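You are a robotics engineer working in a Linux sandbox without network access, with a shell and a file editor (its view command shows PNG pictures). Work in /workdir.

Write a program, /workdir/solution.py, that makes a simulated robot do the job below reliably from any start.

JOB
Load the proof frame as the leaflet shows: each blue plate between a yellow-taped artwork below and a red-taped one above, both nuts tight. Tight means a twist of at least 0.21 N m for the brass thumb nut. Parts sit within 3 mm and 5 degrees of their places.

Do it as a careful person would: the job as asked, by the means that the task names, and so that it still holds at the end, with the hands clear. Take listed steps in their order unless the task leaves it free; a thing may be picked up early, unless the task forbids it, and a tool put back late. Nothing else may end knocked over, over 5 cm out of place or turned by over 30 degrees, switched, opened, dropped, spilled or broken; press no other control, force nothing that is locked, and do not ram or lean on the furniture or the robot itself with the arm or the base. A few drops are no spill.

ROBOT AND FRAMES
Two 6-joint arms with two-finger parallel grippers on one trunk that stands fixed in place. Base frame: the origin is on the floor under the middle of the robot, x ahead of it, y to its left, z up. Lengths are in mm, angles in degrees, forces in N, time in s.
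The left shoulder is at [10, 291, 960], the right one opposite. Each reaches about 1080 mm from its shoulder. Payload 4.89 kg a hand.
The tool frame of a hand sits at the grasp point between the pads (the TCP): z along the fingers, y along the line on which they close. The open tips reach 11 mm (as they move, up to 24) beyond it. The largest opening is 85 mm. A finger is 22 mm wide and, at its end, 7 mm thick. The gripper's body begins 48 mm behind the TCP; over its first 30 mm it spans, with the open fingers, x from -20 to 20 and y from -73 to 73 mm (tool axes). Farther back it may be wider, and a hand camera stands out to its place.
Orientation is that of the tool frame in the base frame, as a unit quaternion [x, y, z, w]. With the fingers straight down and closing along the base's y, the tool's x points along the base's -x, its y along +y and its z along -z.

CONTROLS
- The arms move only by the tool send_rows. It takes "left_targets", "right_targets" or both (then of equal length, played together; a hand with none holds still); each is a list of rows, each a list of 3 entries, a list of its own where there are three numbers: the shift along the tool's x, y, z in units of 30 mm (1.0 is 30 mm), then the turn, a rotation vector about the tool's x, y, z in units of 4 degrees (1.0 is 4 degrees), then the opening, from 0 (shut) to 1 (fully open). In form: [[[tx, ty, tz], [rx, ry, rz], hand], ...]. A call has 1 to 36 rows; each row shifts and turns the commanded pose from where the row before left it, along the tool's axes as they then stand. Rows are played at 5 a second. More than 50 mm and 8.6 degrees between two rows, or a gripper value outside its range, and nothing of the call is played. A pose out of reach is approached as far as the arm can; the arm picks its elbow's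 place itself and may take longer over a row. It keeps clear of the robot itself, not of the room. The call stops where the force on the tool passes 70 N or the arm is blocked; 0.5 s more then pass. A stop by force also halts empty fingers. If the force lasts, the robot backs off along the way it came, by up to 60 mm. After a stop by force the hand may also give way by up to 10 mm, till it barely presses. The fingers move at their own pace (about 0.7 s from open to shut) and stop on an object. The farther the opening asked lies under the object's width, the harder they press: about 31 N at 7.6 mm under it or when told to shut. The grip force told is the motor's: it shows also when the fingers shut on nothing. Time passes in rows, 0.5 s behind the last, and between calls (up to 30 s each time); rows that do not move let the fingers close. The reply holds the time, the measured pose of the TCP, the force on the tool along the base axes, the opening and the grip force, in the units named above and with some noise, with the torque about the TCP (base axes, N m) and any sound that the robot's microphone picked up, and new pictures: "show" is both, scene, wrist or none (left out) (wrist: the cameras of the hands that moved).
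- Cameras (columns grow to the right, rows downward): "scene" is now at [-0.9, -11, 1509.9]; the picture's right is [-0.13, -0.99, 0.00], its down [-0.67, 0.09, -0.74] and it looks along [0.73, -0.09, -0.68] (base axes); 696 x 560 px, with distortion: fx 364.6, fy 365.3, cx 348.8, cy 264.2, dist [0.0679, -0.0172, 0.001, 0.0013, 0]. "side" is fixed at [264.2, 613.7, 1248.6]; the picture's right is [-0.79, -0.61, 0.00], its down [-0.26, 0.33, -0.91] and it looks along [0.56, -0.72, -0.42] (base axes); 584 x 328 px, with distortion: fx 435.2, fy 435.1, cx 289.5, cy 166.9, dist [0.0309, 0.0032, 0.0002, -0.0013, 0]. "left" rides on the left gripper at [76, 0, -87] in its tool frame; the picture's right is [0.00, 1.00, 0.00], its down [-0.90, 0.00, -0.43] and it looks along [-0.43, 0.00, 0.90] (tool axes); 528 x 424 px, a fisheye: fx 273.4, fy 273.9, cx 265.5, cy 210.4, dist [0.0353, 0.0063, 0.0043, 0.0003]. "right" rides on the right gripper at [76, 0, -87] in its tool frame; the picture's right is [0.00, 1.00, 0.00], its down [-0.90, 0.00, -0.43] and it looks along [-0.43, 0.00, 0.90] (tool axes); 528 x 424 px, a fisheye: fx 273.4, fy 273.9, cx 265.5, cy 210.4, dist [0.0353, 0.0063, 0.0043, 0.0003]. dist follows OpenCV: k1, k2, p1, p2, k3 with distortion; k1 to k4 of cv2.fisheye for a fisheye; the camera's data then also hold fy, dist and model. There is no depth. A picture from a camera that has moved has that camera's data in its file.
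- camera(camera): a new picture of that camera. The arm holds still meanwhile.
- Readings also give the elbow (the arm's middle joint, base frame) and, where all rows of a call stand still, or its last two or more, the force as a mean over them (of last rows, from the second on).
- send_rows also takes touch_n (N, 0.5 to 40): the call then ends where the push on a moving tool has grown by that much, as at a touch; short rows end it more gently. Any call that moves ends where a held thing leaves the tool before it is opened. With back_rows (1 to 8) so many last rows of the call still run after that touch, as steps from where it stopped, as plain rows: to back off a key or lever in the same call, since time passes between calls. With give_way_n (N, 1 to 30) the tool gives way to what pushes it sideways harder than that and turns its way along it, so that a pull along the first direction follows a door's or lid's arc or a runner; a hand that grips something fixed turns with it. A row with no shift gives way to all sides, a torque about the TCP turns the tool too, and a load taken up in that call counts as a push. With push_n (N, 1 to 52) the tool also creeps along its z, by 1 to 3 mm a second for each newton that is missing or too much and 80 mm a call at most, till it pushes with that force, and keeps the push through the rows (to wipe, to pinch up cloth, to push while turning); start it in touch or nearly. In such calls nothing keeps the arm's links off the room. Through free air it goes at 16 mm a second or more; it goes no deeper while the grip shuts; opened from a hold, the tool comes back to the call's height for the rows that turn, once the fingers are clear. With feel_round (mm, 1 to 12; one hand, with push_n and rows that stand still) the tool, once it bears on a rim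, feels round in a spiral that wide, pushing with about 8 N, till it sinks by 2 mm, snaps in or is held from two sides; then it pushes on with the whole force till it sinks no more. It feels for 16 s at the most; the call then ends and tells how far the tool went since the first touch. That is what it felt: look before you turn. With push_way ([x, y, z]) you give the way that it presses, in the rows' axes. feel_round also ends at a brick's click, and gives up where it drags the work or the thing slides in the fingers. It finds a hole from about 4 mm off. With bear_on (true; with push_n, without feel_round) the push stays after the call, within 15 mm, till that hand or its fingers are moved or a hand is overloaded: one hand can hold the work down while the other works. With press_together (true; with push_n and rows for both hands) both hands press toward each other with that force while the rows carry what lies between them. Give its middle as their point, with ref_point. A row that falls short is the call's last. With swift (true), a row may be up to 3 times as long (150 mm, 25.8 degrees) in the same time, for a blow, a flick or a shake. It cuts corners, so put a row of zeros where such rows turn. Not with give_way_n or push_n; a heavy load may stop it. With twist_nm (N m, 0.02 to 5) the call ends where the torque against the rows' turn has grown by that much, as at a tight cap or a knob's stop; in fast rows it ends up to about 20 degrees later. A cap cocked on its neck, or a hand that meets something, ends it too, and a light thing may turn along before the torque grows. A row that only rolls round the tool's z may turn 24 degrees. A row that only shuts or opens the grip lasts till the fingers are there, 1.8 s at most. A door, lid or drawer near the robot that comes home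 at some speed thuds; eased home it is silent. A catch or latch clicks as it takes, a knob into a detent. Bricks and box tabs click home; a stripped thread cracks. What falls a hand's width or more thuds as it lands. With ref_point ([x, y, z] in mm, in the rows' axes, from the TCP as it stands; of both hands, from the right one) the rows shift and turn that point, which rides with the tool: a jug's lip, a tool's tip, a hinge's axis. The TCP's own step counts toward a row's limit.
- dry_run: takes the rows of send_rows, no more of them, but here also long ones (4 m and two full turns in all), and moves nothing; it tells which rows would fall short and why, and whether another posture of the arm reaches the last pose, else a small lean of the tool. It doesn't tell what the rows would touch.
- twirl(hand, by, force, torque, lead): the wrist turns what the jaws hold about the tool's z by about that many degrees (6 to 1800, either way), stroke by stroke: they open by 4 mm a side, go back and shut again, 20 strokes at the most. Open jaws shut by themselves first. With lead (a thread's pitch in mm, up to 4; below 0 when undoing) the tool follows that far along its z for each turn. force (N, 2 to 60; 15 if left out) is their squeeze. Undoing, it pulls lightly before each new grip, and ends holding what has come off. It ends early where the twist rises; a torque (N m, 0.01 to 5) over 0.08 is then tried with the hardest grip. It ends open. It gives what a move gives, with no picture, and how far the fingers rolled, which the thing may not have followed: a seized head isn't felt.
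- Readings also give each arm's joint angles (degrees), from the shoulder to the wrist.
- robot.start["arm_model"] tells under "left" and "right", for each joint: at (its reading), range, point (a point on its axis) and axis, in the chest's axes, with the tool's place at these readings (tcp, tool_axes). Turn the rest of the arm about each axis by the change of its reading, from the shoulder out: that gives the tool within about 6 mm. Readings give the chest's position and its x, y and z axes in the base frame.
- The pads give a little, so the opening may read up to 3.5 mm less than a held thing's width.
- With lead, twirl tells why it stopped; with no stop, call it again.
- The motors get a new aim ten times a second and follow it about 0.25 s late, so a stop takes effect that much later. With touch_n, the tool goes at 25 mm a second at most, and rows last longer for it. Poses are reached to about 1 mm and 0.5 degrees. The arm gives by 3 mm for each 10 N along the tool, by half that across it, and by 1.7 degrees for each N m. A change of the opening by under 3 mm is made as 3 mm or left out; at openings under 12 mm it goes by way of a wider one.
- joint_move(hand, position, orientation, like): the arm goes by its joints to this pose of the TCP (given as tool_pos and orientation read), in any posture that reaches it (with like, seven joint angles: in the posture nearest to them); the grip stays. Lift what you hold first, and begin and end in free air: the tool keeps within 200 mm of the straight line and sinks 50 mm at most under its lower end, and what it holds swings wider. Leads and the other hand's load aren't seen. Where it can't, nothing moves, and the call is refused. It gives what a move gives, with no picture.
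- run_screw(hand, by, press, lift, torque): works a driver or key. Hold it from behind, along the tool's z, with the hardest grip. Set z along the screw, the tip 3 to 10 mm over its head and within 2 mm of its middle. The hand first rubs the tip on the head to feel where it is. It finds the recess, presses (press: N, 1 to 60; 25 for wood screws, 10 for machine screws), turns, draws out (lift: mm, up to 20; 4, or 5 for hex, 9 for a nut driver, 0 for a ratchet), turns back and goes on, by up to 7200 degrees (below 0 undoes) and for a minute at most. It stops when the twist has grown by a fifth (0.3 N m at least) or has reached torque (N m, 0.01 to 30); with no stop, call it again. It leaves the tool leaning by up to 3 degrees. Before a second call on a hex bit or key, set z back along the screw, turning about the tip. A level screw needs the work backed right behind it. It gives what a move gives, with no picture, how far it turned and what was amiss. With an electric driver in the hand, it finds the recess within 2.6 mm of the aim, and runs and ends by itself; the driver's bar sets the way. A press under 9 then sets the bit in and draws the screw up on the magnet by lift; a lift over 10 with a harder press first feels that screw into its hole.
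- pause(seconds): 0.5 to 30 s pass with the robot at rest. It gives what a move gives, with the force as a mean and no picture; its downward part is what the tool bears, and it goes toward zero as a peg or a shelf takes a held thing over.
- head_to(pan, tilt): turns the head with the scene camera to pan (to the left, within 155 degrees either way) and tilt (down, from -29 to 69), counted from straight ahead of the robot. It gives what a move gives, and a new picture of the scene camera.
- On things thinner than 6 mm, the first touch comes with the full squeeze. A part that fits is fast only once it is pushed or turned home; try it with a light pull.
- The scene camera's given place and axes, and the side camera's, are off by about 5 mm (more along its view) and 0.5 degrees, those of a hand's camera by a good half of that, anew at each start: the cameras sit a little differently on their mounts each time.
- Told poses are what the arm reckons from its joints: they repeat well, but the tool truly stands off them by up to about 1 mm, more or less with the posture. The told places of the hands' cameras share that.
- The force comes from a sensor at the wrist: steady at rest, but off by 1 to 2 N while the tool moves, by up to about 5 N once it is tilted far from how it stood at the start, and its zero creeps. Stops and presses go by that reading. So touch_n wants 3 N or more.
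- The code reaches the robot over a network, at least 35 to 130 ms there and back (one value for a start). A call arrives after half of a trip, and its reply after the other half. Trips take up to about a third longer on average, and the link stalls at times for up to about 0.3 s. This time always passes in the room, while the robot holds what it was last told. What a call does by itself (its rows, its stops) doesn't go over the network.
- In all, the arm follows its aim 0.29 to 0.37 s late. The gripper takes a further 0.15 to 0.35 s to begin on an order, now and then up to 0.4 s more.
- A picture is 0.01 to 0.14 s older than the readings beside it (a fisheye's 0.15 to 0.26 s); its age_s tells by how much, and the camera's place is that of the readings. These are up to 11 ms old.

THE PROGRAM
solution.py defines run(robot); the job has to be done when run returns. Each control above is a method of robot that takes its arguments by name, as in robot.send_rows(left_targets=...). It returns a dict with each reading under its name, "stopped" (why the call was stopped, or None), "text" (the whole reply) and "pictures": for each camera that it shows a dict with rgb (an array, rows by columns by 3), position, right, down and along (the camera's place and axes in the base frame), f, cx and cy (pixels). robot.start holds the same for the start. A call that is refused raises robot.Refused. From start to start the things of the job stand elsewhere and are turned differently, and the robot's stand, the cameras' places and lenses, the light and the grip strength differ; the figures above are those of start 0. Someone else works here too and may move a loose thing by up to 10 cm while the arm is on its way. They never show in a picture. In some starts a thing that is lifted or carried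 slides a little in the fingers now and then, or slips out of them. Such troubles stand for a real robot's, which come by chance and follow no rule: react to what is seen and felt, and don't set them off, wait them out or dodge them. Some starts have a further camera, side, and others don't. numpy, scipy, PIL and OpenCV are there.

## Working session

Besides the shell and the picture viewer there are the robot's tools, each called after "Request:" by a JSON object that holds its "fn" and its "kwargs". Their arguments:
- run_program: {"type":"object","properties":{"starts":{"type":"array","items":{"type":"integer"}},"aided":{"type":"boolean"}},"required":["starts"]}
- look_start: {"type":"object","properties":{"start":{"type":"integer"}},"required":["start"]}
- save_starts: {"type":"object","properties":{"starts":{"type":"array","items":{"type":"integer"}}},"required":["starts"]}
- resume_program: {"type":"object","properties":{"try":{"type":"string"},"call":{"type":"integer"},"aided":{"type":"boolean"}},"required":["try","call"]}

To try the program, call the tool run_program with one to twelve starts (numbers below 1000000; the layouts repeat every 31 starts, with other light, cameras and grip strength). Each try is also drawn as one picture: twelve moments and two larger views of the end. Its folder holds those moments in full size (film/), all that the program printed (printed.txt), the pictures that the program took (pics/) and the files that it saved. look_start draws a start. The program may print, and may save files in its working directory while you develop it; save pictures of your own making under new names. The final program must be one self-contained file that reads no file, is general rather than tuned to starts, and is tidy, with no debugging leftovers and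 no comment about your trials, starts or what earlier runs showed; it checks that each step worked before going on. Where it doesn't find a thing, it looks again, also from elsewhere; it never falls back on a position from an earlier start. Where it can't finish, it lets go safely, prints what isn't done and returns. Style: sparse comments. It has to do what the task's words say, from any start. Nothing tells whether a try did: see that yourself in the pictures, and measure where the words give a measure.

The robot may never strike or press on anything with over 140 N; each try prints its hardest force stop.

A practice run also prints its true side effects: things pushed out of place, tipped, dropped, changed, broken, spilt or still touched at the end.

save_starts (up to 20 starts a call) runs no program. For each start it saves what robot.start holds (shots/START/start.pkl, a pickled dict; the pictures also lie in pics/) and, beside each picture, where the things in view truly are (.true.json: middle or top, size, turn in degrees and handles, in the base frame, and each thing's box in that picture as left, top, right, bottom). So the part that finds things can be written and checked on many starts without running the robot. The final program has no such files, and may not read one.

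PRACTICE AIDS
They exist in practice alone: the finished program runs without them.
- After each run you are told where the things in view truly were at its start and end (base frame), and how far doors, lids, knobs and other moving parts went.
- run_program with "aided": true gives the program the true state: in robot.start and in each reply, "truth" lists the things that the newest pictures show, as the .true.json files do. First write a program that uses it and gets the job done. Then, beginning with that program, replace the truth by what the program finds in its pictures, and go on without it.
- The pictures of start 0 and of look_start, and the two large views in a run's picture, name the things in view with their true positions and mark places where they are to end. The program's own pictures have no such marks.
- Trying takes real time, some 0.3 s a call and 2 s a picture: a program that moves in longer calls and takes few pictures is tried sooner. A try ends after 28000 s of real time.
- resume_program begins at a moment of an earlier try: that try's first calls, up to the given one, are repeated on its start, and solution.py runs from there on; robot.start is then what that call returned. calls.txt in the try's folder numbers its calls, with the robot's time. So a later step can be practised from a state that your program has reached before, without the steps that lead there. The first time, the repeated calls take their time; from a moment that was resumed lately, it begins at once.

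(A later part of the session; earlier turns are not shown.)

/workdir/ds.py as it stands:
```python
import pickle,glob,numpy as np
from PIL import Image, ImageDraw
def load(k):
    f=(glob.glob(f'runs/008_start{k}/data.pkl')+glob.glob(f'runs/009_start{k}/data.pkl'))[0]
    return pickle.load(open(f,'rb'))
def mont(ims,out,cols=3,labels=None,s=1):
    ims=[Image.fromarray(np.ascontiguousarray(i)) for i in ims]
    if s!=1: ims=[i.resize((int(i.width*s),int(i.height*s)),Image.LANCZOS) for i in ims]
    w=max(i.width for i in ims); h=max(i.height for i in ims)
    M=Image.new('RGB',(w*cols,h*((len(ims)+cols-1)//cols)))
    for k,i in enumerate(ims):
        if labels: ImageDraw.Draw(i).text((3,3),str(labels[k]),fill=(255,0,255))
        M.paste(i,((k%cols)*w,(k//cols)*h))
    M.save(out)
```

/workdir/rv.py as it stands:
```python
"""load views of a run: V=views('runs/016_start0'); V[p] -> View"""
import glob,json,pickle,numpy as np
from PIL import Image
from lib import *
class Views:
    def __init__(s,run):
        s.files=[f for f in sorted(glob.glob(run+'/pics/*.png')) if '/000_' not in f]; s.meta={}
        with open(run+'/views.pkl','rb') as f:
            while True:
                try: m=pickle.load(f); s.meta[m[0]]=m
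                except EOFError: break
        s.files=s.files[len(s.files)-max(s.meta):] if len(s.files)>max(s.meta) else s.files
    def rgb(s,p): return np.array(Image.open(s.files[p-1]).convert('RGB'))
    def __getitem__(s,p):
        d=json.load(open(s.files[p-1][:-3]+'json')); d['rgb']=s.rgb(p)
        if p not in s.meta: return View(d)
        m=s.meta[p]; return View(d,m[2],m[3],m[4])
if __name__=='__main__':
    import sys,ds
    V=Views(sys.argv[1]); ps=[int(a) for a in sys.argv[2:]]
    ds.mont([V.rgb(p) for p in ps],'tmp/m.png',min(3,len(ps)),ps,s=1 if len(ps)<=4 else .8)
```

```bash
cd /workdir; cat lg.sh cl.sh tmp/last.py; head -60 runs/062_start125/log.txt | cut -c1-260
```

```text
#!/bin/bash
# lg.sh run from to [pattern]: compact log
awk -v a=$2 -v b=$3 '{c=substr($1,2)+0} c>=a && c<=b' runs/$1/log.txt | grep -E "${4:-.}" | grep -v "  base True" | sed -E 's/ +/ /g; s/ [0-9]+s\]/]/; s/stopped in row ([0-9]+) \([a-z ]+\): /r\1 /; s/the force on the tool changed by as much as was asked.*/touch/; s/; the commanded.*//; s/send_rows //; s/-0\.([] ])/0\1/g; s/\.0([] ,])/\1/g; s/([0-9])\.([] ])/\1\2/g' | cut -c1-${W:-175}
#!/bin/bash
# cl.sh run: short log
W=${W:-190} ./lg.sh $1 ${2:-0} ${3:-9999} | grep -v -E " (find|refit) nut " | awk '{k=$0; sub(/^\[[^]]*\] /,"",k); if(k!=p)print; p=k}' | head -${N:-36}
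import sys; sys.path.insert(0,'.')
from rv import *
import ds,re
ims=[];lab=[]
for a in sys.argv[1:]:
    run,p=a.split(':'); V=Views('runs/'+run); ims.append(V.rgb(int(p))); lab.append(a)
ds.mont(ims,'tmp/m.png',min(3,len(ims)),lab,s=1 if len(ims)<=6 else .8)
[3 p1 7s]   find base ['[ 815.7 -113.5  740. ] y88.0 t0.0 s0.73']
[13 p6 26s]   find base ['[ 812.4 -114.7  740. ] y87.9 t0.0 s0.79', '[813.5 -86.5 740. ] y87.9 t0.0 s0.50']
[13 p6 26s] calibrated right [ 79.2  -2.3 -85.8] base [ 811.2 -115.7  739.7] y87.8 t0.0
[15 p7 30s]   find lid ['[ 940.9 -152.6  753.6] y90.4 t0.7 s0.88']
[15 p7 30s]   find holder ['[700.4 -41.5 739.7] y90.2 t0.0 s0.81']
[17 p8 35s]   refit nut [ 673.8 -282.1  739.7] y0.0 t0.0 d [-1.7 -1.4  0. ] [0. 0. 0.] 0.0
[17 p8 35s]   refit nut [ 708.4 -358.7  739.7] y0.0 t0.0 d [-0.3 -0.9  0. ] [0. 0. 0.] 0.63
[19 p9 38s]   refit nut [ 708.5 -357.8  739.7] y0.0 t0.0 d [0.1 0.9 0. ] [0. 0. 0.] 0.94
[19 p9 38s]   refit blue [ 725.6 -466.9  751.9] y-91.9 t1.2 d [-0.7 -0.3 -0.3] [ 1.  -0.5 -0.1] 1.0
[19 p9 38s]   refit red [ 805.5 -486.4  752.7] y-90.1 t0.2 d [-0.3 -0.3 -0.5] [-0.5 -0.1 -0.2] 1.0
[30 p14 63s]   find base ['[ 811.8 -114.   740. ] y88.0 t0.0 s0.73', '[812.7 -89.9 740. ] y88.0 t0.0 s0.59']
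[30 p14 63s] calibrated left [ 76.6   0.5 -83.3] base [ 811.3 -114.6  740.3] y87.8 t0.0
[34 p16 70s]   refit blue [814.1 206.5 754.1] y-90.5 t1.3 d [-0.6  0.1  0.6] [-0.3 -0.8  0.1] 1.0
[34 p16 70s]   refit red [907.1 185.1 753.2] y-90.1 t0.7 d [-0.6  0.  -0.6] [-0.3 -0.1  0.2] 1.0
[34 p16 70s] survey holder [700.4 -41.5 740.3] y90.2 t0.0; stand [ 940.7 -151.3  740.3] y-90.0 t0.0; leaflet [ 988.7 -151.2  740.3] y-90.0 t54.0; rack [ 805.7 -486.7  740.3] y-0.0 t0.0; rack [806.9 184.9 740.3] y0.0 t0.0; lid [ 940.7 -151.3  754.3] y90.0 t0.0;
[34 p16 70s] == bring meter
[34 p16 70s] plan meter [651.  -79.4 740.3] y0.0 t0.0 -> right c10 [651.  -79.4 774.6] y0 l[-0. -0.] o48 hold[ 0.   0.  34.3] goal [ 811.3 -114.6  752.8] y87.8 t0.0 end [ 811.3 -114.6  787.1] y88 l[-0. -0.]
[38 p17 80s]   refit meter [648.9 -81.5 739.7] y0.0 t0.0 d [-2.  -2.1  0. ] [0. 0. 0.] 0.99
[38 p17 80s] plan meter [648.9 -81.5 739.7] y0.0 t0.0 -> right c4 [648.9 -81.5 774. ] y0 l[-0. -0.] o48 hold[ 0.   0.  34.3] goal [ 811.3 -114.6  752.2] y87.8 t0.0 end [ 811.3 -114.6  786.5] y88 l[-0. -0.]
[46 p18 93s]   took meter op 31.8 hold [ 0.7  0.  34.6]
[49 p19 99s]   base True [ 811.  -115.6  739.7] y87.8 t0.0
[51 p19 105s]     send_rows {'touch_n': 4.5} [811.1, -114.7, 787.5] F [0.4, 0.0, 0.5] op 31.8 stopped in row 17 (right hand): the force on the tool changed by as much as was asked; the commanded pose now  
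[51 p19 105s]   insert True err [-0.8  0.3  0.7] [0.2 0.  0.1]
[54 p20 109s]   refit meter [ 811.  -114.5  752.2] y87.8 t0.0 d [1.1 0.  0. ] [0. 0. 0.] 0.56
[54 p20 109s]   lies_right meter True [1.1 0.  0. ]
[54 p20 109s] == bring pin
[54 p20 109s] plan pin [ 700.6 -109.   739.7] y90.2 t0.0 -> right c18 [ 700.6 -109.   782.7] y0 l[-0. -0.] o25 hold[ 0.  0. 43.] goal [ 788.9 -270.8  752.7] y-77.2 t0.0 end [ 788.9 -270.8  795.7] y-77 l[-0. -0.]
[56 p21 116s]   refit holder [699.5 -41.2 739.7] y90.0 t0.0 d [0.3 0.9 0. ] [ 0.   0.  -0.2] 0.48
[56 p21 116s] TROUBLE the holder of the pins is not where it was
[56 p21 116s] RECOVER
[58 p22 118s]   find nut ['[ 674.9 -281.1  739.7] y0.0 t0.0 s0.80', '[ 708.1 -358.6  739.7] y0.0 t0.0 s0.76']
[58 p22 118s]   refit nut [ 708.1 -358.6  739.7] y0.0 t0.0 d [-0.4 -0.9  0. ] [0. 0. 0.] 0.73
[58 p22 118s]   refit nut [ 674.9 -281.1  739.7] y0.0 t0.0 d [-0.9 -0.6  0. ] [0. 0. 0.] 0.8
[58 p22 118s]   find blue ['[812.6 203.3 754.4] y-90.5 t0.7 s0.96']
[58 p22 118s]   refit blue [812.5 203.2 754.6] y-90.6 t0.7 d [ 3.3 -1.6  1. ] [ 0.6  1.  -0.1] 0.97
[58 p22 118s]   refit red [ 807.5 -490.7  750.7] y-90.5 t1.4 d [ 4.3  2.  -2. ] [ 1.2 -0.4 -0.4] 0.94
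[58 p22 118s] == bring pin
[58 p22 118s] plan pin [ 700.6 -109.   739.7] y90.2 t0.0 -> right c18 [ 700.6 -109.   782.7] y0 l[-0. -0.] o25 hold[ 0.  0. 43.] goal [ 788.9 -270.8  752.7] y-77.2 t0.0 end [ 788.9 -270.8  795.7] y-77 l[-0. -0.]
[60 p23 125s]   refit holder [699.9 -41.3 739.7] y90.0 t0.0 d [0.2 0.5 0. ] [ 0.   0.  -0.1] 0.56
[60 p23 125s] TROUBLE the holder of the pins is not where it was
[60 p23 125s] RECOVER
[62 p24 127s]   find nut ['[ 708.3 -359.   739.7] y0.0 t0.0 s0.88', '[ 675.1 -281.7  739.7] y0.0 t0.0 s0.84']
[62 p24 127s]   refit nut [ 675.1 -281.7  739.7] y0.0 t0.0 d [ 0.2 -0.6  0. ] [0. 0. 0.] 0.84
[62 p24 127s]   refit nut [ 708.3 -359.   739.7] y0.0 t0.0 d [ 0.2 -0.4  0. ] [0. 0. 0.] 0.9
[62 p24 127s]   find blue ['[813.4 203.7 753.2] y-90.5 t0.3 s0.92']
[62 p24 127s]   refit blue [813.4 203.6 753.3] y-90.4 t0.4 d [-0.3  0.7 -1.1] [-0.4  0.1  0.1] 0.95
[62 p24 127s]   refit red [ 807.3 -490.2  751.9] y-90.4 t1.3 d [ 3.8  1.8 -0.8] [ 1.  -0.4 -0.3] 0.92
[62 p24 127s] == bring pin
[62 p24 127s] plan pin [ 700.6 -109.   739.7] y90.2 t0.0 -> right c18 [ 700.6 -109.   782.7] y0 l[-0. -0.] o25 hold[ 0.  0. 43.] goal [ 788.9 -270.8  752.7] y-77.2 t0.0 end [ 788.9 -270.8  795.7] y-77 l[-0. -0.]
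[64 p25 133s]   refit holder [699.7 -41.  739.7] y90.0 t0.0 d [0.5 0.8 0. ] [ 0.   0.  -0.2] 0.51
[64 p25 133s] TROUBLE the holder of the pins is not where it was
[64 p25 133s] RECOVER
[66 p26 135s]   find nut ['[ 674.6 -281.4  739.7] y0.0 t0.0 s0.94', '[ 707.8 -359.3  739.7] y0.0 t0.0 s0.78']
[66 p26 135s]   refit nut [ 707.8 -359.3  739.7] y0.0 t0.0 d [-0.5 -0.3  0. ] [0. 0. 0.] 0.8
[66 p26 135s]   refit nut [ 674.6 -281.5  739.7] y0.0 t0.0 d [-0.5  0.2  0. ] [0. 0. 0.] 1.0
[66 p26 135s]   find blue ['[811.9 202.4 754.5] y-90.6 t0.5 s0.95']
[66 p26 135s]   refit blue [812.5 203.3 753.7] y-90.5 t0.6 d [ 0.4 -0.9  0.5] [ 0.2 -0.1 -0.1] 0.96
[66 p26 135s]   refit red [ 807.  -490.7  751.5] y-90.4 t1.3 d [ 4.3  1.5 -1.2] [ 1.1 -0.4 -0.3] 0.93
[66 p26 135s] == bring pin
[66 p26 135s] plan pin [ 700.6 -109.   739.7] y90.2 t0.0 -> right c18 [ 700.6 -109.   782.7] y0 l[-0. -0.] o25 hold[ 0.  0. 43.] goal [ 788.9 -270.8  752.7] y-77.2 t0.0 end [ 788.9 -270.8  795.7] y-77 l[-0. -0.]
```

View /workdir/runs/062_start127/film.png

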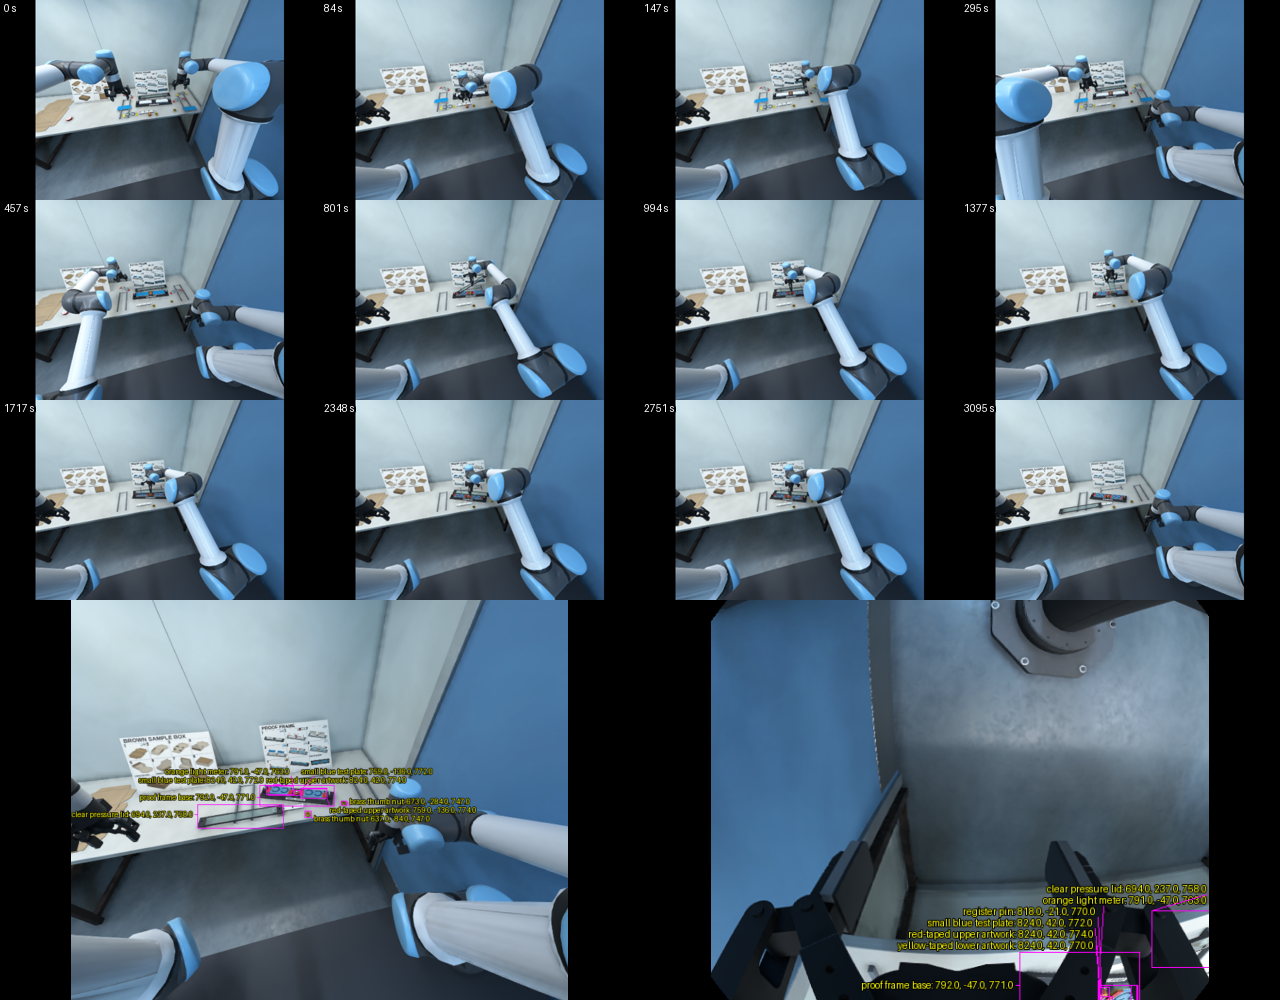

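```bash
cd /workdir && grep -n "== bring lid" runs/062_start127/log.txt | head -3; W=230 ./lg.sh 062_start127 245 360 | grep -v -E " (find|refit) nut " | head -90
```

```text
175:[290 p66 583s] == bring lid
189:[319 p73 655s] == bring lid
223:[383 p88 810s] == bring lid
[246 p58] {'touch_n': 4} [909.5, 229, 777.3] F [0.3, 0.7, 0.2] op 55.9 r21 touch
[248 p58] == bring red
[248 p58] plan red [909.4 235.5 756.4] y-90.1 t0 -> left c22 [909.4 235.5 770.2] y90 l[0 0] o70 hold[ 0 0 13.8] goal [837.1 16.5 775.4] y-93.3 t0 end [837.1 16.5 789.2] y87 l[0 0]
[252 p59] refit red [909 234.9 756.5] y-90 t0.1 d [ 0.7 -0.5 0.1] [-0.1 0 0.1] 1.0
[252 p59] plan red [909 234.9 756.5] y-90 t0.1 -> left c22 [909 234.9 770.3] y90 l[0 0] o70 hold[0 0 13.8] goal [837.1 16.5 775.4] y-93.3 t0 end [837.1 16.5 789.2] y87 l[-0.1 0.1]
[260 p60] refit red [908.3 235 786.3] y-90.2 t0.1 d [-0.2 0.1 0.1] [0 0 -0.2] 1.0
[260 p60] refit red [908.3 235 786.3] y-90.2 t0.1 d [-0.2 0.1 0.1] [0 0 -0.2] 1.0
[260 p60] took red op 55.9 hold [ 0 -0.1 13.7]
[264 p61] refit red [837.1 16.3 810.7] y-93.4 t0 d [0 0 0] [-0.1 0.1 0 ] 0.99
[264 p61] refit red [837.1 16.3 810.7] y-93.4 t0 d [0 0 0] [-0.1 0.1 0 ] 0.99
[266 p61] {'touch_n': 4.5} [837, 16.8, 793.2] F [0.7, 0.7, 1.1] op 55.9 r16 touch
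[266 p61] insert True err [-0.3 0.1 4 ] [ 0.3 -0.1 -0.1]
[269 p62] refit red [837 16.3 775.8] y-93.4 t0.4 d [ 0.3 -0.2 0.3] [ 0.4 0.2 -0.1] 0.96
[269 p62] lies_right red True [ 0.3 -0.2 0.3]
[269 p62] == bring red
[269 p62] plan red [ 823.7 -378.9 754 ] y-86.9 t10 -> right c37 [ 822.8 -361.3 769 ] y93 l[-0.5 9 ] o70 hold[-14.7 -0.4 17.8] goal [ 826.3 -173.2 775.4] y-93.3 t0 end [ 826.7 -158.4 793.3] y87 l[-1.4 -0.8]
[273 p63] refit red [ 823.8 -378 751.9] y-87 t9.4 d [-0.7 0.1 0.9] [ 1.2 0.5 -0.1] 1.0
[273 p63] plan red [ 823.8 -378 751.9] y-87 t9.4 -> right c25 [ 822.9 -361.2 767.3] y93 l[-0.3 6 ] o70 hold[-14 0 17.9] goal [ 826.3 -173.2 772.6] y-93.3 t0 end [ 827 -159.2 790.5] y87 l[-0.3 -3.4]
[281 p64] refit red [ 824 -379.1 781.3] y-87.2 t9.7 d [ 0.2 -0.2 0.2] [ 0.1 -0.4 -0.2] 1.0
[281 p64] refit red [ 824 -379.1 781.3] y-87.2 t9.7 d [ 0.2 -0.2 0.2] [ 0.1 -0.4 -0.2] 1.0
[281 p64] took red op 55.9 hold [-14.7 0.1 18.1]
[285 p65] refit red [ 825.9 -173.7 807.5] y-93.6 t0.2 d [0.1 0 0.2] [ 0.1 -0.2 0 ] 0.93
[285 p65] refit red [ 825.9 -173.7 807.5] y-93.6 t0.2 d [0.1 0 0.2] [ 0.1 -0.2 0 ] 0.93
[287 p65] {'touch_n': 4.5} [828.4, -158.2, 791.6] F [-0.4, -0.4, 0.7] op 55.9 r16 touch
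[287 p65] insert True err [-0.3 1.1 1.1] [0 -0.2 -0.3]
[290 p66] refit red [ 827.7 -173.3 772.7] y-93.6 t0.5 d [0.1 0.9 0.1] [ 0.4 0.2 -0.2] 0.97
[290 p66] lies_right red True [0.1 0.9 0.1]
[290 p66] == bring lid
[290 p66] plan lid [ 940.1 -100.7 753.6] y90.1 t0 -> right c26 [ 940.1 -104.7 771.7] y-90 l[ 0 -16] o70 hold[-4 0 18.1] goal [832.5 -78.4 775.6] y-93.4 t0 end [832.7 -74.3 793.7] y87 l[ 0.9 16 ]
[294 p68] refit lid [ 939.3 -100.6 754.8] y89.9 t0.8 d [0 0.9 1.2] [ 0.8 0.1 -0.1] 0.82
[294 p68] plan lid [ 940 -100.4 753.6] y-90 t0 -> right c26 [ 940 -104.4 771.7] y-90 l[ 0 -16] o70 hold[ 4 0 18.1] goal [832.2 -79.5 775.6] y-93.3 t0 end [831.9 -83.6 793.7] y-93 l[ -0.9 -16 ]
[301 p69] took lid op 55.9 hold [ 4.2 0 17.8]
[305 p70] base False [832.2 -79.5 739.6] y-93.3 t0.0
[312 p71] {'touch_n': 4.5} [832.6, -84.9, 818.2] F [0.7, -1.2, -2.9] op 55.9 r5 touch
[313 p71] insert True err [-3.5 0 1.8] [-0.1 0.3 1.3]
[317 p72] lies_right lid False [-2.8 -0.1 0.2]
[317 p72] TROUBLE the lid is not in its seat
[317 p72] RECOVER
[319 p73] refit lid [832.5 -76.6 776 ] y-93 t1 d [-0.6 0.3 0.2] [ 0.5 -0.4 0.2] 0.0
[319 p73] == bring lid
[319 p73] SWEEP ('lid',)
[323 p75] find lid ['[812.5 -77.5 844.5] y86.9 t31.1 s0.62']
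[325 p76] find lid ['[826.4 -97.3 787.3] y86.9 t2 s0.75', '[864.8 35.2 550.1] y86.8 t10.1 s0.66']
[325 p76] plan lid [826.4 -97.3 787.3] y86.9 t2 -> right c28 [827 -89.3 802.1] y87 l[0 0] o70 hold[ 8 0 14.8] goal [699.5 -44.7 753.6] y-90 t0 end [699.5 -52.7 768.4] y-90 l[ 0 -0.1]
[329 p78] refit lid [831.9 -95.4 775.9] y86.9 t0.1 d [ 2.2 -5.7 -11.2] [-2 0.2 0 ] 0.0
[333 p80] refit lid [831.4 -95.6 776.7] y87 t0.3 d [ 2 -5.3 -10.5] [-1.7 0.1 0.1] 0.54
[333 p80] plan lid [831.4 -95.6 776.7] y-93 t0.3 -> right c19 [831.5 -93.9 796.4] y87 l[0.3 6 ] o70 hold[-1.6 0 19.7] goal [832.7 -79.7 775.6] y-93.3 t0 end [832.8 -78.1 795.3] y87 l[0.3 5.9]
[340 p81] took lid op 55.9 hold [-1.8 0 19.5]
[344 p82] base False [832.7 -79.7 739.6] y-93.3 t0.0
[351 p83] {'touch_n': 4.5} [832.6, -78.1, 823.9] F [0.4, 0, -1] op 55.9 r4 touch
[352 p83] {'push_n': 9, 'feel_round': 3.5} [832.4, -75.9, 815.6] F [-0.3, -0.4, -0.2] op 55.9 r6 it sank and bears again, or is held from two sides
[355 p84] base False [832.2 -79.7 739.6] y-93.2 t0.0
```

```bash
cd /workdir && python tmp/last.py 062_start125:21 062_start125:23 062_start125:7
```

```text
(no output)
```

View /workdir/tmp/m.png

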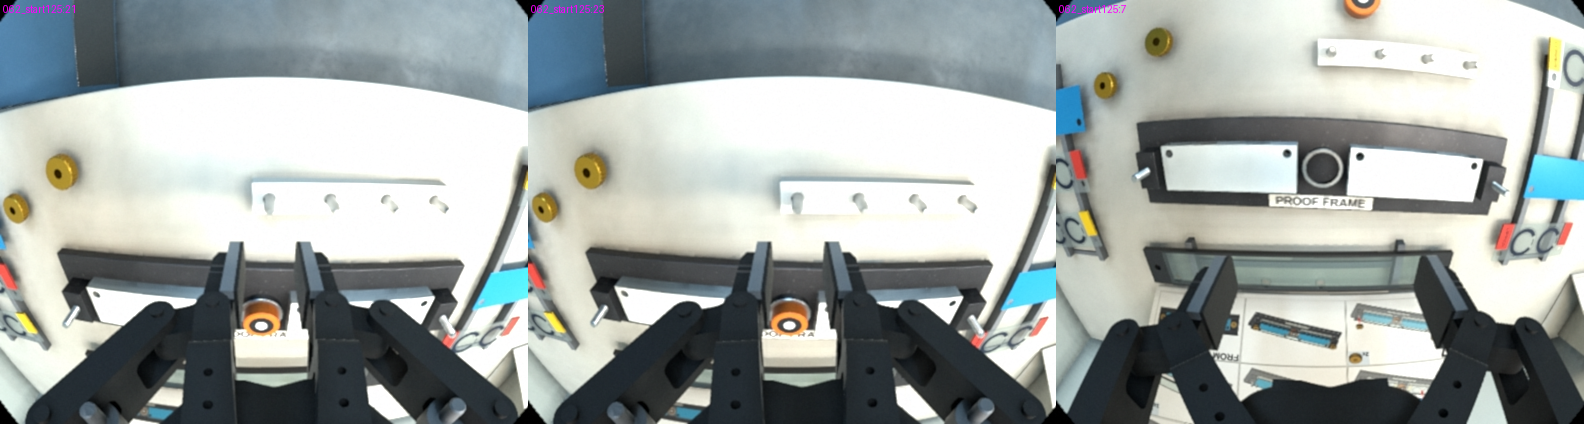

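```bash
cd /workdir && python tmp/last.py 062_start127:70 062_start127:71 062_start127:72 062_start127:73 062_start127:77 062_start127:78; W=200 ./lg.sh 062_start127 355 640 | grep -v -E " (find|refit) nut " | head -120
```

```text
[355 p84] base False [832.2 -79.7 739.6] y-93.2 t0.0
[362 p85] {'touch_n': 4.5} [832.8, -78.7, 823.4] F [-0.1, 0.1, -1.4] op 55.9 r4 touch
[363 p85] {'push_n': 9, 'feel_round': 6} [833.6, -76.3, 815.5] F [-0.3, -0.3, 1] op 55.9 r6 it sank and bears again, or is held from two sides
[366 p86] base False [832.4 -80 739.6] y-93.2 t0.0
[373 p87] {'touch_n': 4.5} [833, -78.7, 823.4] F [-0.4, -0.2, -1.8] op 55.9 r4 touch
[374 p87] {'push_n': 9, 'feel_round': 10} [833.1, -75.8, 815.5] F [-0.9, -0.6, 0.7] op 55.9 r6 it sank and bears again, or is held from two sides
[376 p87] insert False err [-0.2 -0.3 34.7] [0.2 0.1 0.1]
[376 p87] SET ASIDE
[379 p87] {'touch_n': 6} [926.5, -102.3, 825.6] F [0.4, 0.5, 0.2] op 0 r2 the held thing left the tool
[379 p87] TROUBLE the right arm r2 the held thing left the tool
[379 p87] RECOVER
[383 p88] find lid ['[ 908.7 -115.3 767.9] y100.7 t6.4 s0.91', '[904.6 -93.5 770.1] y100.7 t6.4 s0.75']
[383 p88] == bring lid
[383 p88] plan lid [ 908.7 -115.3 767.9] y100.7 t6.4 -> right c32 [ 909 -115.6 782.1] y-79 l[0 0] o70 hold[ 1 0 14.2] goal [699.5 -44.7 753.6] y90 t0 end [699.5 -43.7 767.8] y-90 l[0 5.6]
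[387 p90] base False [832.2 -79.8 739.6] y-93.2 t0.0
[387 p90] refit lid [ 908.3 -115.5 767.7] y100.7 t6.5 d [-0.1 0.5 -0.2] [ 0 0 -0.1] 0.9
[387 p90] plan lid [ 908.3 -115.5 767.7] y100.7 t6.5 -> right c35 [ 910 -123.7 781.1] y-79 l[0 0] o70 hold[-7 0 14.2] goal [699.5 -44.7 753.6] y90 t0 end [699.5 -51.7 767.8] y-90 l[0 5.7]
[390 p90] {'touch_n': 5} [910.1, -123.3, 785.3] F [0.3, 0, 1.1] op 70.7 r9 touch
[390 p90] TROUBLE something is in the way of the fingers
[390 p90] RECOVER
[393 p91] find lid ['[ 908.3 -115.2 767.8] y100.7 t6.3 s0.90']
[393 p91] == bring lid
[393 p91] plan lid [ 908.3 -115.2 767.8] y100.7 t6.3 -> right c36 [ 910.1 -123.3 781.2] y101 l[0 0] o70 hold[-7 0 14.2] goal [699.5 -44.7 753.6] y-90 t0 end [699.5 -37.7 767.8] y-90 l[ 0 -5.5]
[397 p93] base False [832.2 -79.8 739.6] y-93.2 t0.0
[397 p93] refit lid [ 908.1 -115.9 768.2] y100.8 t6.7 d [-0.6 0.4 0.4] [ 0.2 -0.3 0.1] 0.9
[397 p93] plan lid [ 908.1 -115.9 768.2] y100.8 t6.7 -> right c36 [ 909.9 -124.1 781.4] y101 l[0 0] o70 hold[-7 0 14.1] goal [699.5 -44.7 753.6] y-90 t0 end [699.5 -37.7 767.7] y-90 l[ 0 -5.8]
[400 p93] {'touch_n': 5} [910, -123.8, 785.2] F [0.7, 0.3, 0.9] op 70.7 r9 touch
[400 p93] TROUBLE something is in the way of the fingers
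[400 p93] RECOVER
[403 p94] find lid ['[ 908.5 -115.1 767.8] y100.6 t6.4 s0.92']
[403 p94] == bring lid
[403 p94] plan lid [ 908.5 -115.1 767.8] y100.6 t6.4 -> right c38 [ 907.3 -107.6 785.8] y-79 l[0 0] o63 hold[ 9.3 0 17.1] goal [ 926.1 -100.7 753.6] y-89.9 t0 end [ 926.2 -110 770.8] y90 l[ 0 -5.6]
[407 p96] base False [832.2 -79.8 739.6] y-93.2 t0.0
[407 p96] refit lid [ 908.3 -115.5 768 ] y100.7 t6.5 d [-0.4 0.3 0.2] [ 0.1 -0.1 0.1] 0.9
[407 p96] plan lid [ 908.3 -115.5 768 ] y100.7 t6.5 -> right c38 [ 907.1 -108 785.9] y-79 l[0 0] o63 hold[ 9.3 0 17.1] goal [ 926.1 -100.7 753.6] y-89.9 t0 end [ 926.2 -110 770.7] y90 l[ 0 -5.7]
[410 p96] {'touch_n': 5} [907.7, -108, 787.4] F [0.7, 0.1, 0.8] op 63.8 r9 touch
[410 p96] TROUBLE something is in the way of the fingers
[410 p96] RECOVER
[413 p97] find lid ['[ 908.4 -115 768.2] y100.7 t6.4 s0.91']
[413 p97] == bring lid
[413 p97] plan lid [ 908.4 -115 768.2] y100.7 t6.4 -> right c38 [ 911.4 -125.9 785 ] y-80 l[ 5.1 -11.2] o70 hold[-9.6 0 17.8] goal [ 926.1 -100.7 753.6] y90.1 t0 end [ 926.1 -110.2 771.4] y-90 l[0 -6.
[417 p99] base False [832.2 -79.8 739.6] y-93.2 t0.0
[417 p99] refit lid [ 908.1 -115.2 768 ] y100.7 t6.5 d [-0.1 0.3 -0.2] [ 0.1 0 -0.1] 0.89
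[417 p99] plan lid [ 908.1 -115.2 768 ] y100.7 t6.5 -> right c38 [ 911.1 -126 784.7] y-80 l[ 5.1 -11.2] o70 hold[-9.5 0 17.8] goal [ 926.1 -100.7 753.6] y90.1 t0 end [ 926.1 -110.2 771.4] y-90 l[0 -6.
[424 p100] took lid op 55.9 hold [-9.5 0 17.4]
[424 p100] SET ASIDE
[426 p100] {'touch_n': 4} [925.9, -110.4, 771.2] F [0.5, 0.1, -0.6] op 55.9 r22 touch
[428 p100] == bring lid
[428 p100] plan lid [ 926.1 -100.7 753.6] y90.1 t0 -> right c22 [ 926.1 -102 770.5] y-90 l[ 0 -6] o63 hold[-1.3 0 16.8] goal [832.2 -79.8 775.6] y-93.2 t0 end [832.2 -78.5 792.5] y87 l[0.3 6 ]
[433 p102] base False [832.2 -79.8 739.6] y-93.2 t0.0
[433 p102] refit lid [ 926.1 -101.5 753.4] y90.1 t0.2 d [-0.9 0.1 -0.2] [ 0.2 -0.2 0 ] 0.93
[433 p102] plan lid [ 926 -101.3 753.6] y90 t0 -> right c22 [ 926 -102.6 770.5] y-90 l[0 -6] o63 hold[-1.3 0 16.8] goal [832.2 -79.8 775.6] y-93.2 t0 end [832.2 -78.5 792.5] y87 l[0.3 6 ]
[440 p103] took lid op 55.9 hold [-1.6 0 16.5]
[444 p104] base False [832.2 -79.8 739.6] y-93.2 t0.0
[447 p105] base False [832.2 -79.8 739.6] y-93.2 t0.0
[447 p105] find base ['[841.2 -94.7 739.6] y-96.4 t0 s0.38', '[843.8 -71.5 739.6] y-96.4 t0 s0.36', '[851.4 -1.2 739.6] y-96.3 t0 s0.32', '[846.5 -47.4 739.6] y83.6 t0 s0.32']
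[451 p105] {'touch_n': 4.5} [841.7, -92.8, 817.5] F [-0.1, 0.3, -1.6] op 55.9 r5 touch
[452 p105] {'push_n': 9, 'feel_round': 3.5} [843.1, -96.8, 810.9] F [-0.5, 0.3, 0.4] op 55.9 r6 it sank and bears again, or is held from two sides
[455 p106] base False [841.2 -94.8 739.6] y-96.4 t0.0
[462 p107] {'touch_n': 4.5} [841.4, -91.6, 817.4] F [-0.2, 0.9, -2] op 55.9 r5 touch
[463 p107] {'push_n': 9, 'feel_round': 6} [842.2, -95.6, 810.7] F [0, 0.4, 1] op 55.9 r6 it sank and bears again, or is held from two sides
[466 p108] base False [841.3 -93 739.6] y-96.3 t0.0
[473 p109] {'touch_n': 4.5} [841.9, -92.2, 817.6] F [-0.3, -0.2, -0.8] op 55.9 r5 touch
[474 p109] {'push_n': 9, 'feel_round': 10} [841.5, -95, 810.3] F [-0.9, -0.4, 0.1] op 55.9 r6 it sank and bears again, or is held from two sides
[476 p109] insert False err [13.7 11 34.7] [-0.1 0.1 -3.2]
[476 p109] SET ASIDE
[480 p109] {'touch_n': 4} [699.4, -46, 773] F [-0.1, 0.9, -1.3] op 55.9 r20 touch
[482 p109] == bring lid
[482 p109] plan lid [699.5 -44.7 753.6] y90 t0 -> right c7 [699.5 -44.7 769.4] y-90 l[0 0] o70 hold[ 0 0 15.8] goal [841.6 -93.9 775.6] y-96.4 t0 end [841.6 -93.9 791.4] y84 l[0 0]
[487 p111] refit lid [699.4 -44.7 751.7] y90.1 t0.3 d [0 0.1 -1.9] [ 0.3 -0.1 0.1] 0.95
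[487 p111] plan lid [698.5 -44.9 753.6] y90.1 t0 -> right c7 [698.5 -44.9 769.4] y-90 l[0 0] o70 hold[ 0 0 15.8] goal [841.4 -93.8 775.6] y-96.4 t0 end [841.4 -93.8 791.4] y84 l[0 0]
[494 p112] took lid op 55.9 hold [ 0.1 0 15.4]
[498 p113] base False [841.4 -93.8 739.6] y-96.4 t0.0
[505 p114] {'touch_n': 4.5} [841.4, -93.7, 818.3] F [-0.6, 0.8, -1.9] op 55.9 r4 touch
[506 p114] {'push_n': 9, 'feel_round': 3.5} [841.8, -96.5, 811.2] F [-0.2, 0.4, 0.8] op 55.9 r6 it sank and bears again, or is held from two sides
[509 p115] base False [841.7 -93.4 739.6] y-96.4 t0.0
[516 p116] {'touch_n': 4.5} [841.5, -93, 822.2] F [-0.1, 0.5, 0.4] op 55.9 r3 touch
[517 p116] {'push_n': 9, 'feel_round': 6} [840.5, -95.7, 815] F [0.1, 0.4, -0.7] op 55.9 r6 it sank and bears again, or is held from two sides
[520 p117] base False [841.5 -93.5 739.6] y-96.4 t0.0
[527 p118] {'touch_n': 4.5} [841.1, -94.3, 822.1] F [-0.6, 1, 1.4] op 55.9 r3 touch
[528 p118] {'push_n': 9, 'feel_round': 10} [842.1, -96.9, 814.8] F [-0.4, 1.1, 0.9] op 55.9 r6 it sank and bears again, or is held from two sides
[530 p118] insert False err [ 2.6 0.4 34.4] [-0.2 -0.4 0.4]
[530 p118] SET ASIDE
[534 p118] {'touch_n': 4} [699.8, -43.6, 773.4] F [-0.1, 0.4, -1.4] op 55.9 r19 touch
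[536 p118] == bring lid
[536 p118] plan lid [699.5 -44.7 753.6] y90 t0 -> right c7 [699.5 -44.7 769.4] y-90 l[0 0] o70 hold[ 0 0 15.8] goal [841.6 -93.9 775.6] y-96.3 t0 end [841.6 -93.9 791.4] y84 l[0 0]
[541 p120] refit lid [699.8 -43.8 751.7] y89.9 t0.1 d [ 0.9 -0.3 -1.9] [ 0.1 0 -0.1] 0.96
[541 p120] plan lid [698.9 -44.1 753.6] y89.9 t0 -> right c7 [698.9 -44.1 769.4] y-90 l[0 0] o70 hold[ 0 0 15.8] goal [841.7 -94 775.6] y-96.4 t0 end [841.7 -94 791.4] y84 l[0 0]
[548 p121] took lid op 55.9 hold [ 0.4 0 15.2]
[552 p122] base False [841.7 -94 739.6] y-96.4 t0.0
[559 p123] {'touch_n': 4.5} [841.2, -94.2, 818.4] F [-0.3, 0.3, -1.5] op 55.9 r4 touch
[560 p123] {'push_n': 9, 'feel_round': 3.5} [842.5, -97.1, 811.1] F [0.5, 0.1, 0.4] op 55.9 r6 it sank and bears again, or is held from two sides
[563 p124] base False [841.4 -92.9 739.6] y-96.4 t0.0
[570 p125] {'touch_n': 4.5} [841.9, -93.9, 818.5] F [-0.2, -0.2, 0.2] op 55.9 r5 touch
[571 p125] {'push_n': 9, 'feel_round': 6} [842.7, -96.3, 810.7] F [-0.5, 0.3, -0.1] op 55.9 r6 it sank and bears again, or is held from two sides
[574 p126] base False [841.3 -94.1 739.6] y-96.5 t0.0
[581 p127] {'touch_n': 4.5} [841.5, -93.7, 818.1] F [0.4, 0.2, -0.5] op 55.9 r4 touch
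[582 p127] {'push_n': 9, 'feel_round': 10} [843.1, -96.7, 810.6] F [0, 0, 0.6] op 55.9 r6 it sank and bears again, or is held from two sides
[584 p127] insert False err [-0.9 0 34.6] [-0.1 -0.1 -0.3]
[584 p127] SET ASIDE
[588 p127] {'touch_n': 4} [699.8, -43.7, 769.1] F [-0.1, 0.2, -2] op 55.9 r21 touch
[590 p127] == bring lid
[590 p127] plan lid [699.5 -44.7 753.6] y90 t0 -> right c7 [699.5 -44.7 769.4] y-90 l[0 0] o70 hold[ 0 0 15.8] goal [841.4 -93.1 775.6] y-96.4 t0 end [841.4 -93.1 791.4] y84 l[0 0]
[595 p129] refit lid [700.2 -43.6 751.8] y90.1 t0.1 d [ 1.1 -0.7 -1.8] [0.1 0 0.1] 0.95
[595 p129] plan lid [699.3 -43.8 753.6] y90.2 t0 -> right c7 [699.3 -43.8 769.4] y-90 l[0 0] o70 hold[ 0 0 15.8] goal [842 -92.4 775.6] y-96.5 t0 end [842 -92.4 791.4] y83 l[0 0]
[602 p130] took lid op 55.9 hold [-0.3 0 16 ]
[606 p131] base False [842 -92.4 739.6] y-96.5 t0.0
[613 p132] {'touch_n': 4.5} [841.4, -93.6, 818.6] F [0.5, 0.2, -1.5] op 55.9 r4 touch
[614 p132] {'push_n': 9, 'feel_round': 3.5} [843, -96.9, 811.5] F [-0.6, 0.8, 0.8] op 55.9 r6 it sank and bears again, or is held from two sides
[617 p133] base False [841.6 -94.2 739.6] y-96.3 t0.0
[624 p134] {'touch_n': 4.5} [842, -93.4, 824.4] F [-0.5, -0.5, 0.4] op 55.9 r3 touch
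[625 p134] {'push_n': 9, 'feel_round': 6} [842.5, -96.4, 817.3] F [-0.8, 0.2, 1] op 55.9 r6 it sank and bears again, or is held from two sides
[628 p135] base False [841.4 -93.9 739.6] y-96.3 t0.0
[635 p136] {'touch_n': 4.5} [841.8, -93.3, 824.2] F [-0.2, -0.1, 0.9] op 55.9 r3 touch
[636 p136] {'push_n': 9, 'feel_round': 10} [842, -96, 817.2] F [-0.6, 0.6, 0.2] op 55.9 r6 it sank and bears again, or is held from two sides
[638 p136] insert False err [ 3.8 0.1 34 ] [-0.1 -0.8 0.2]
[638 p136] SET ASIDE
[640 p136] {} [651.6, -44.2, 831.9] F [-0.1, -0.4, 0.1] op 1.1 r9 the held thing left the tool
[640 p136] TROUBLE the right arm r9 the held thing left the tool
[640 p136] RECOVER
```

View /workdir/tmp/m.png

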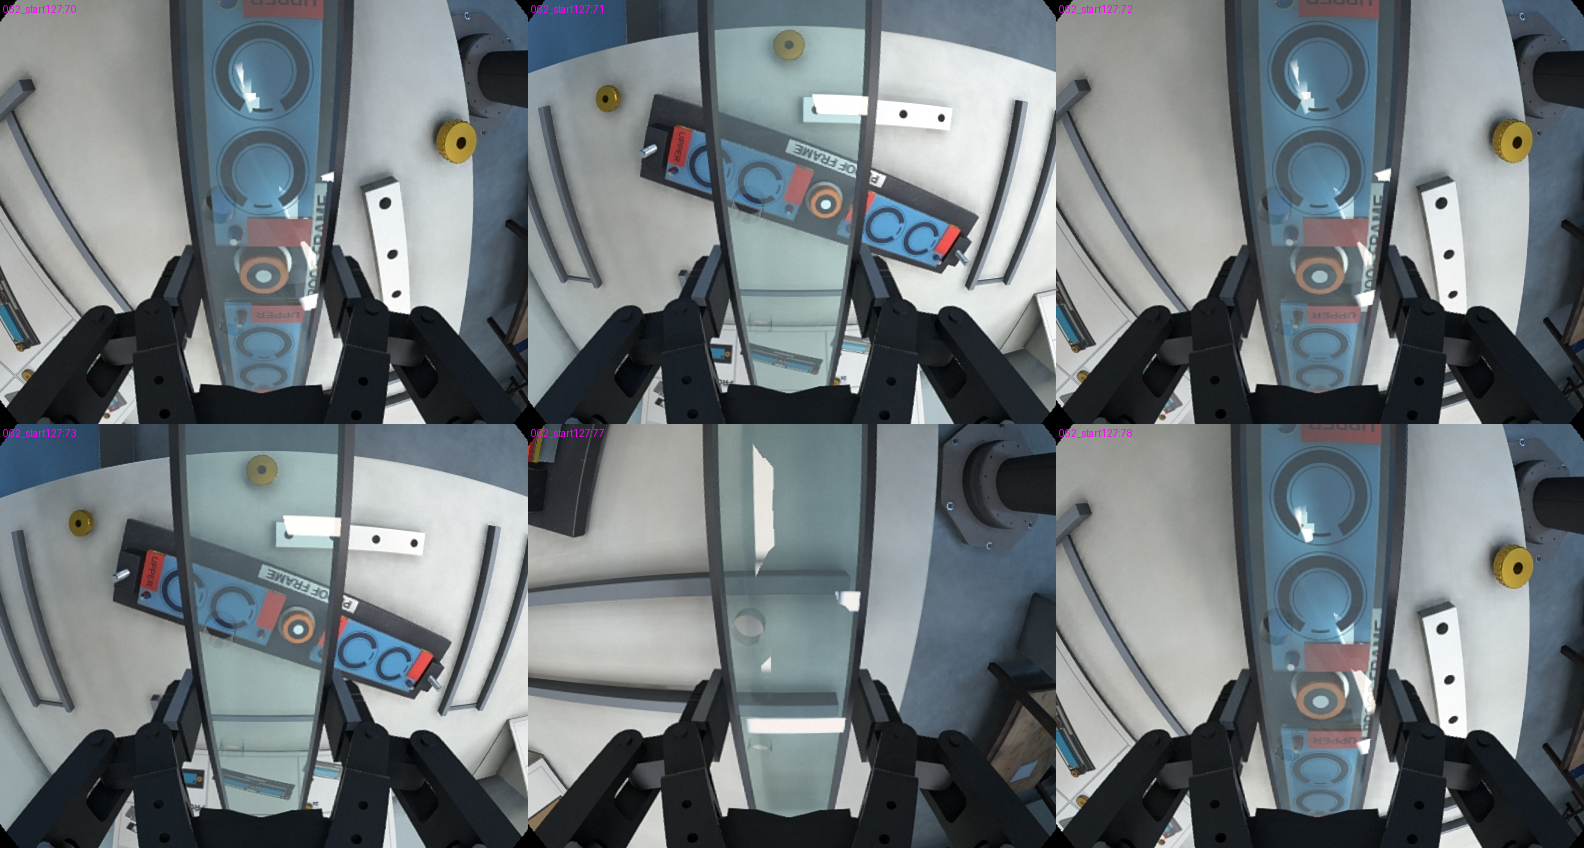

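```bash
cd /workdir && ls runs/062_start127/pics | head -8; ls runs/062_start127/pics | wc -l; ls runs/062_start127/pics | tail -4; cat rv.py; ls runs/062_start127/ runs/062_start127/film; tail -3 runs/062_start127/log.txt | cut -c1-200; sed -n 300,325p runs/062_start127/calls.txt | cut -c1-200
```

```text
000_left.json
000_left.png
000_right.json
000_right.png
000_scene.json
000_scene.png
000_side.json
000_side.png
502
994_right.json
994_right.png
996_right.json
996_right.png
"""load views of a run: V=views('runs/016_start0'); V[p] -> View"""
import glob,json,pickle,numpy as np
from PIL import Image
from lib import *
class Views:
    def __init__(s,run):
        s.files=[f for f in sorted(glob.glob(run+'/pics/*.png')) if '/000_' not in f]; s.meta={}
        with open(run+'/views.pkl','rb') as f:
            while True:
                try: m=pickle.load(f); s.meta[m[0]]=m
                except EOFError: break
        s.files=s.files[len(s.files)-max(s.meta):] if len(s.files)>max(s.meta) else s.files
    def rgb(s,p): return np.array(Image.open(s.files[p-1]).convert('RGB'))
    def __getitem__(s,p):
        d=json.load(open(s.files[p-1][:-3]+'json')); d['rgb']=s.rgb(p)
        if p not in s.meta: return View(d)
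        m=s.meta[p]; return View(d,m[2],m[3],m[4])
if __name__=='__main__':
    import sys,ds
    V=Views(sys.argv[1]); ps=[int(a) for a in sys.argv[2:]]
    ds.mont([V.rgb(p) for p in ps],'tmp/m.png',min(3,len(ps)),ps,s=1 if len(ps)<=4 else .8)
runs/062_start127/:
calls.txt
film
film.png
log.txt
pics
printed.txt
solution.py
states.pkl
views.pkl

runs/062_start127/film:
00_0s.png
01_84s.png
02_147s.png
03_295s.png
04_457s.png
05_801s.png
06_994s.png
07_1377s.png
08_1717s.png
09_2348s.png
10_2751s.png
11_3095s.png
[1250 p247 3086s]     send_rows {'touch_n': 4} [693.9, 235.8, 772.7] F [-0.4, 0.2, -1.9] op 55.9 stopped in row 19 (right hand): the force on the tool changed by as much as was asked; the commanded po
[1252 p247 3089s] TROUBLE a lid would not go into its seat
[1254 p247 3095s] end 6514 cpu 190
300 604.6 s send_rows
301 604.7 s camera
302 606.0 s send_rows
303 607.8 s send_rows
304 609.1 s send_rows
305 609.3 s camera
306 610.4 s send_rows
307 616.4 s send_rows
308 616.5 s camera
309 621.6 s send_rows
310 623.0 s send_rows
311 624.5 s send_rows
312 626.0 s send_rows
313 644.6 s send_rows
314 646.8 s send_rows
315 648.3 s send_rows
316 652.7 s send_rows
317 652.8 s camera
318 654.6 s send_rows
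319 654.8 s camera
320 663.0 s send_rows
321 663.1 s camera
322 671.4 s send_rows
323 671.5 s camera
324 680.3 s send_rows
325 680.4 s camera
```

```bash
cd /workdir && sed -i "s#for f in sorted(glob.glob(run+'/pics/\*.png'))#for f in sorted(glob.glob(run+'/pics/*.png'),key=lambda f:int(f.split('/')[-1].split('_')[0]))#" rv.py && python tmp/last.py 062_start127:67 062_start127:70 062_start127:71 062_start127:72 062_start127:73 062_start127:78
```

```text
(no output)
```

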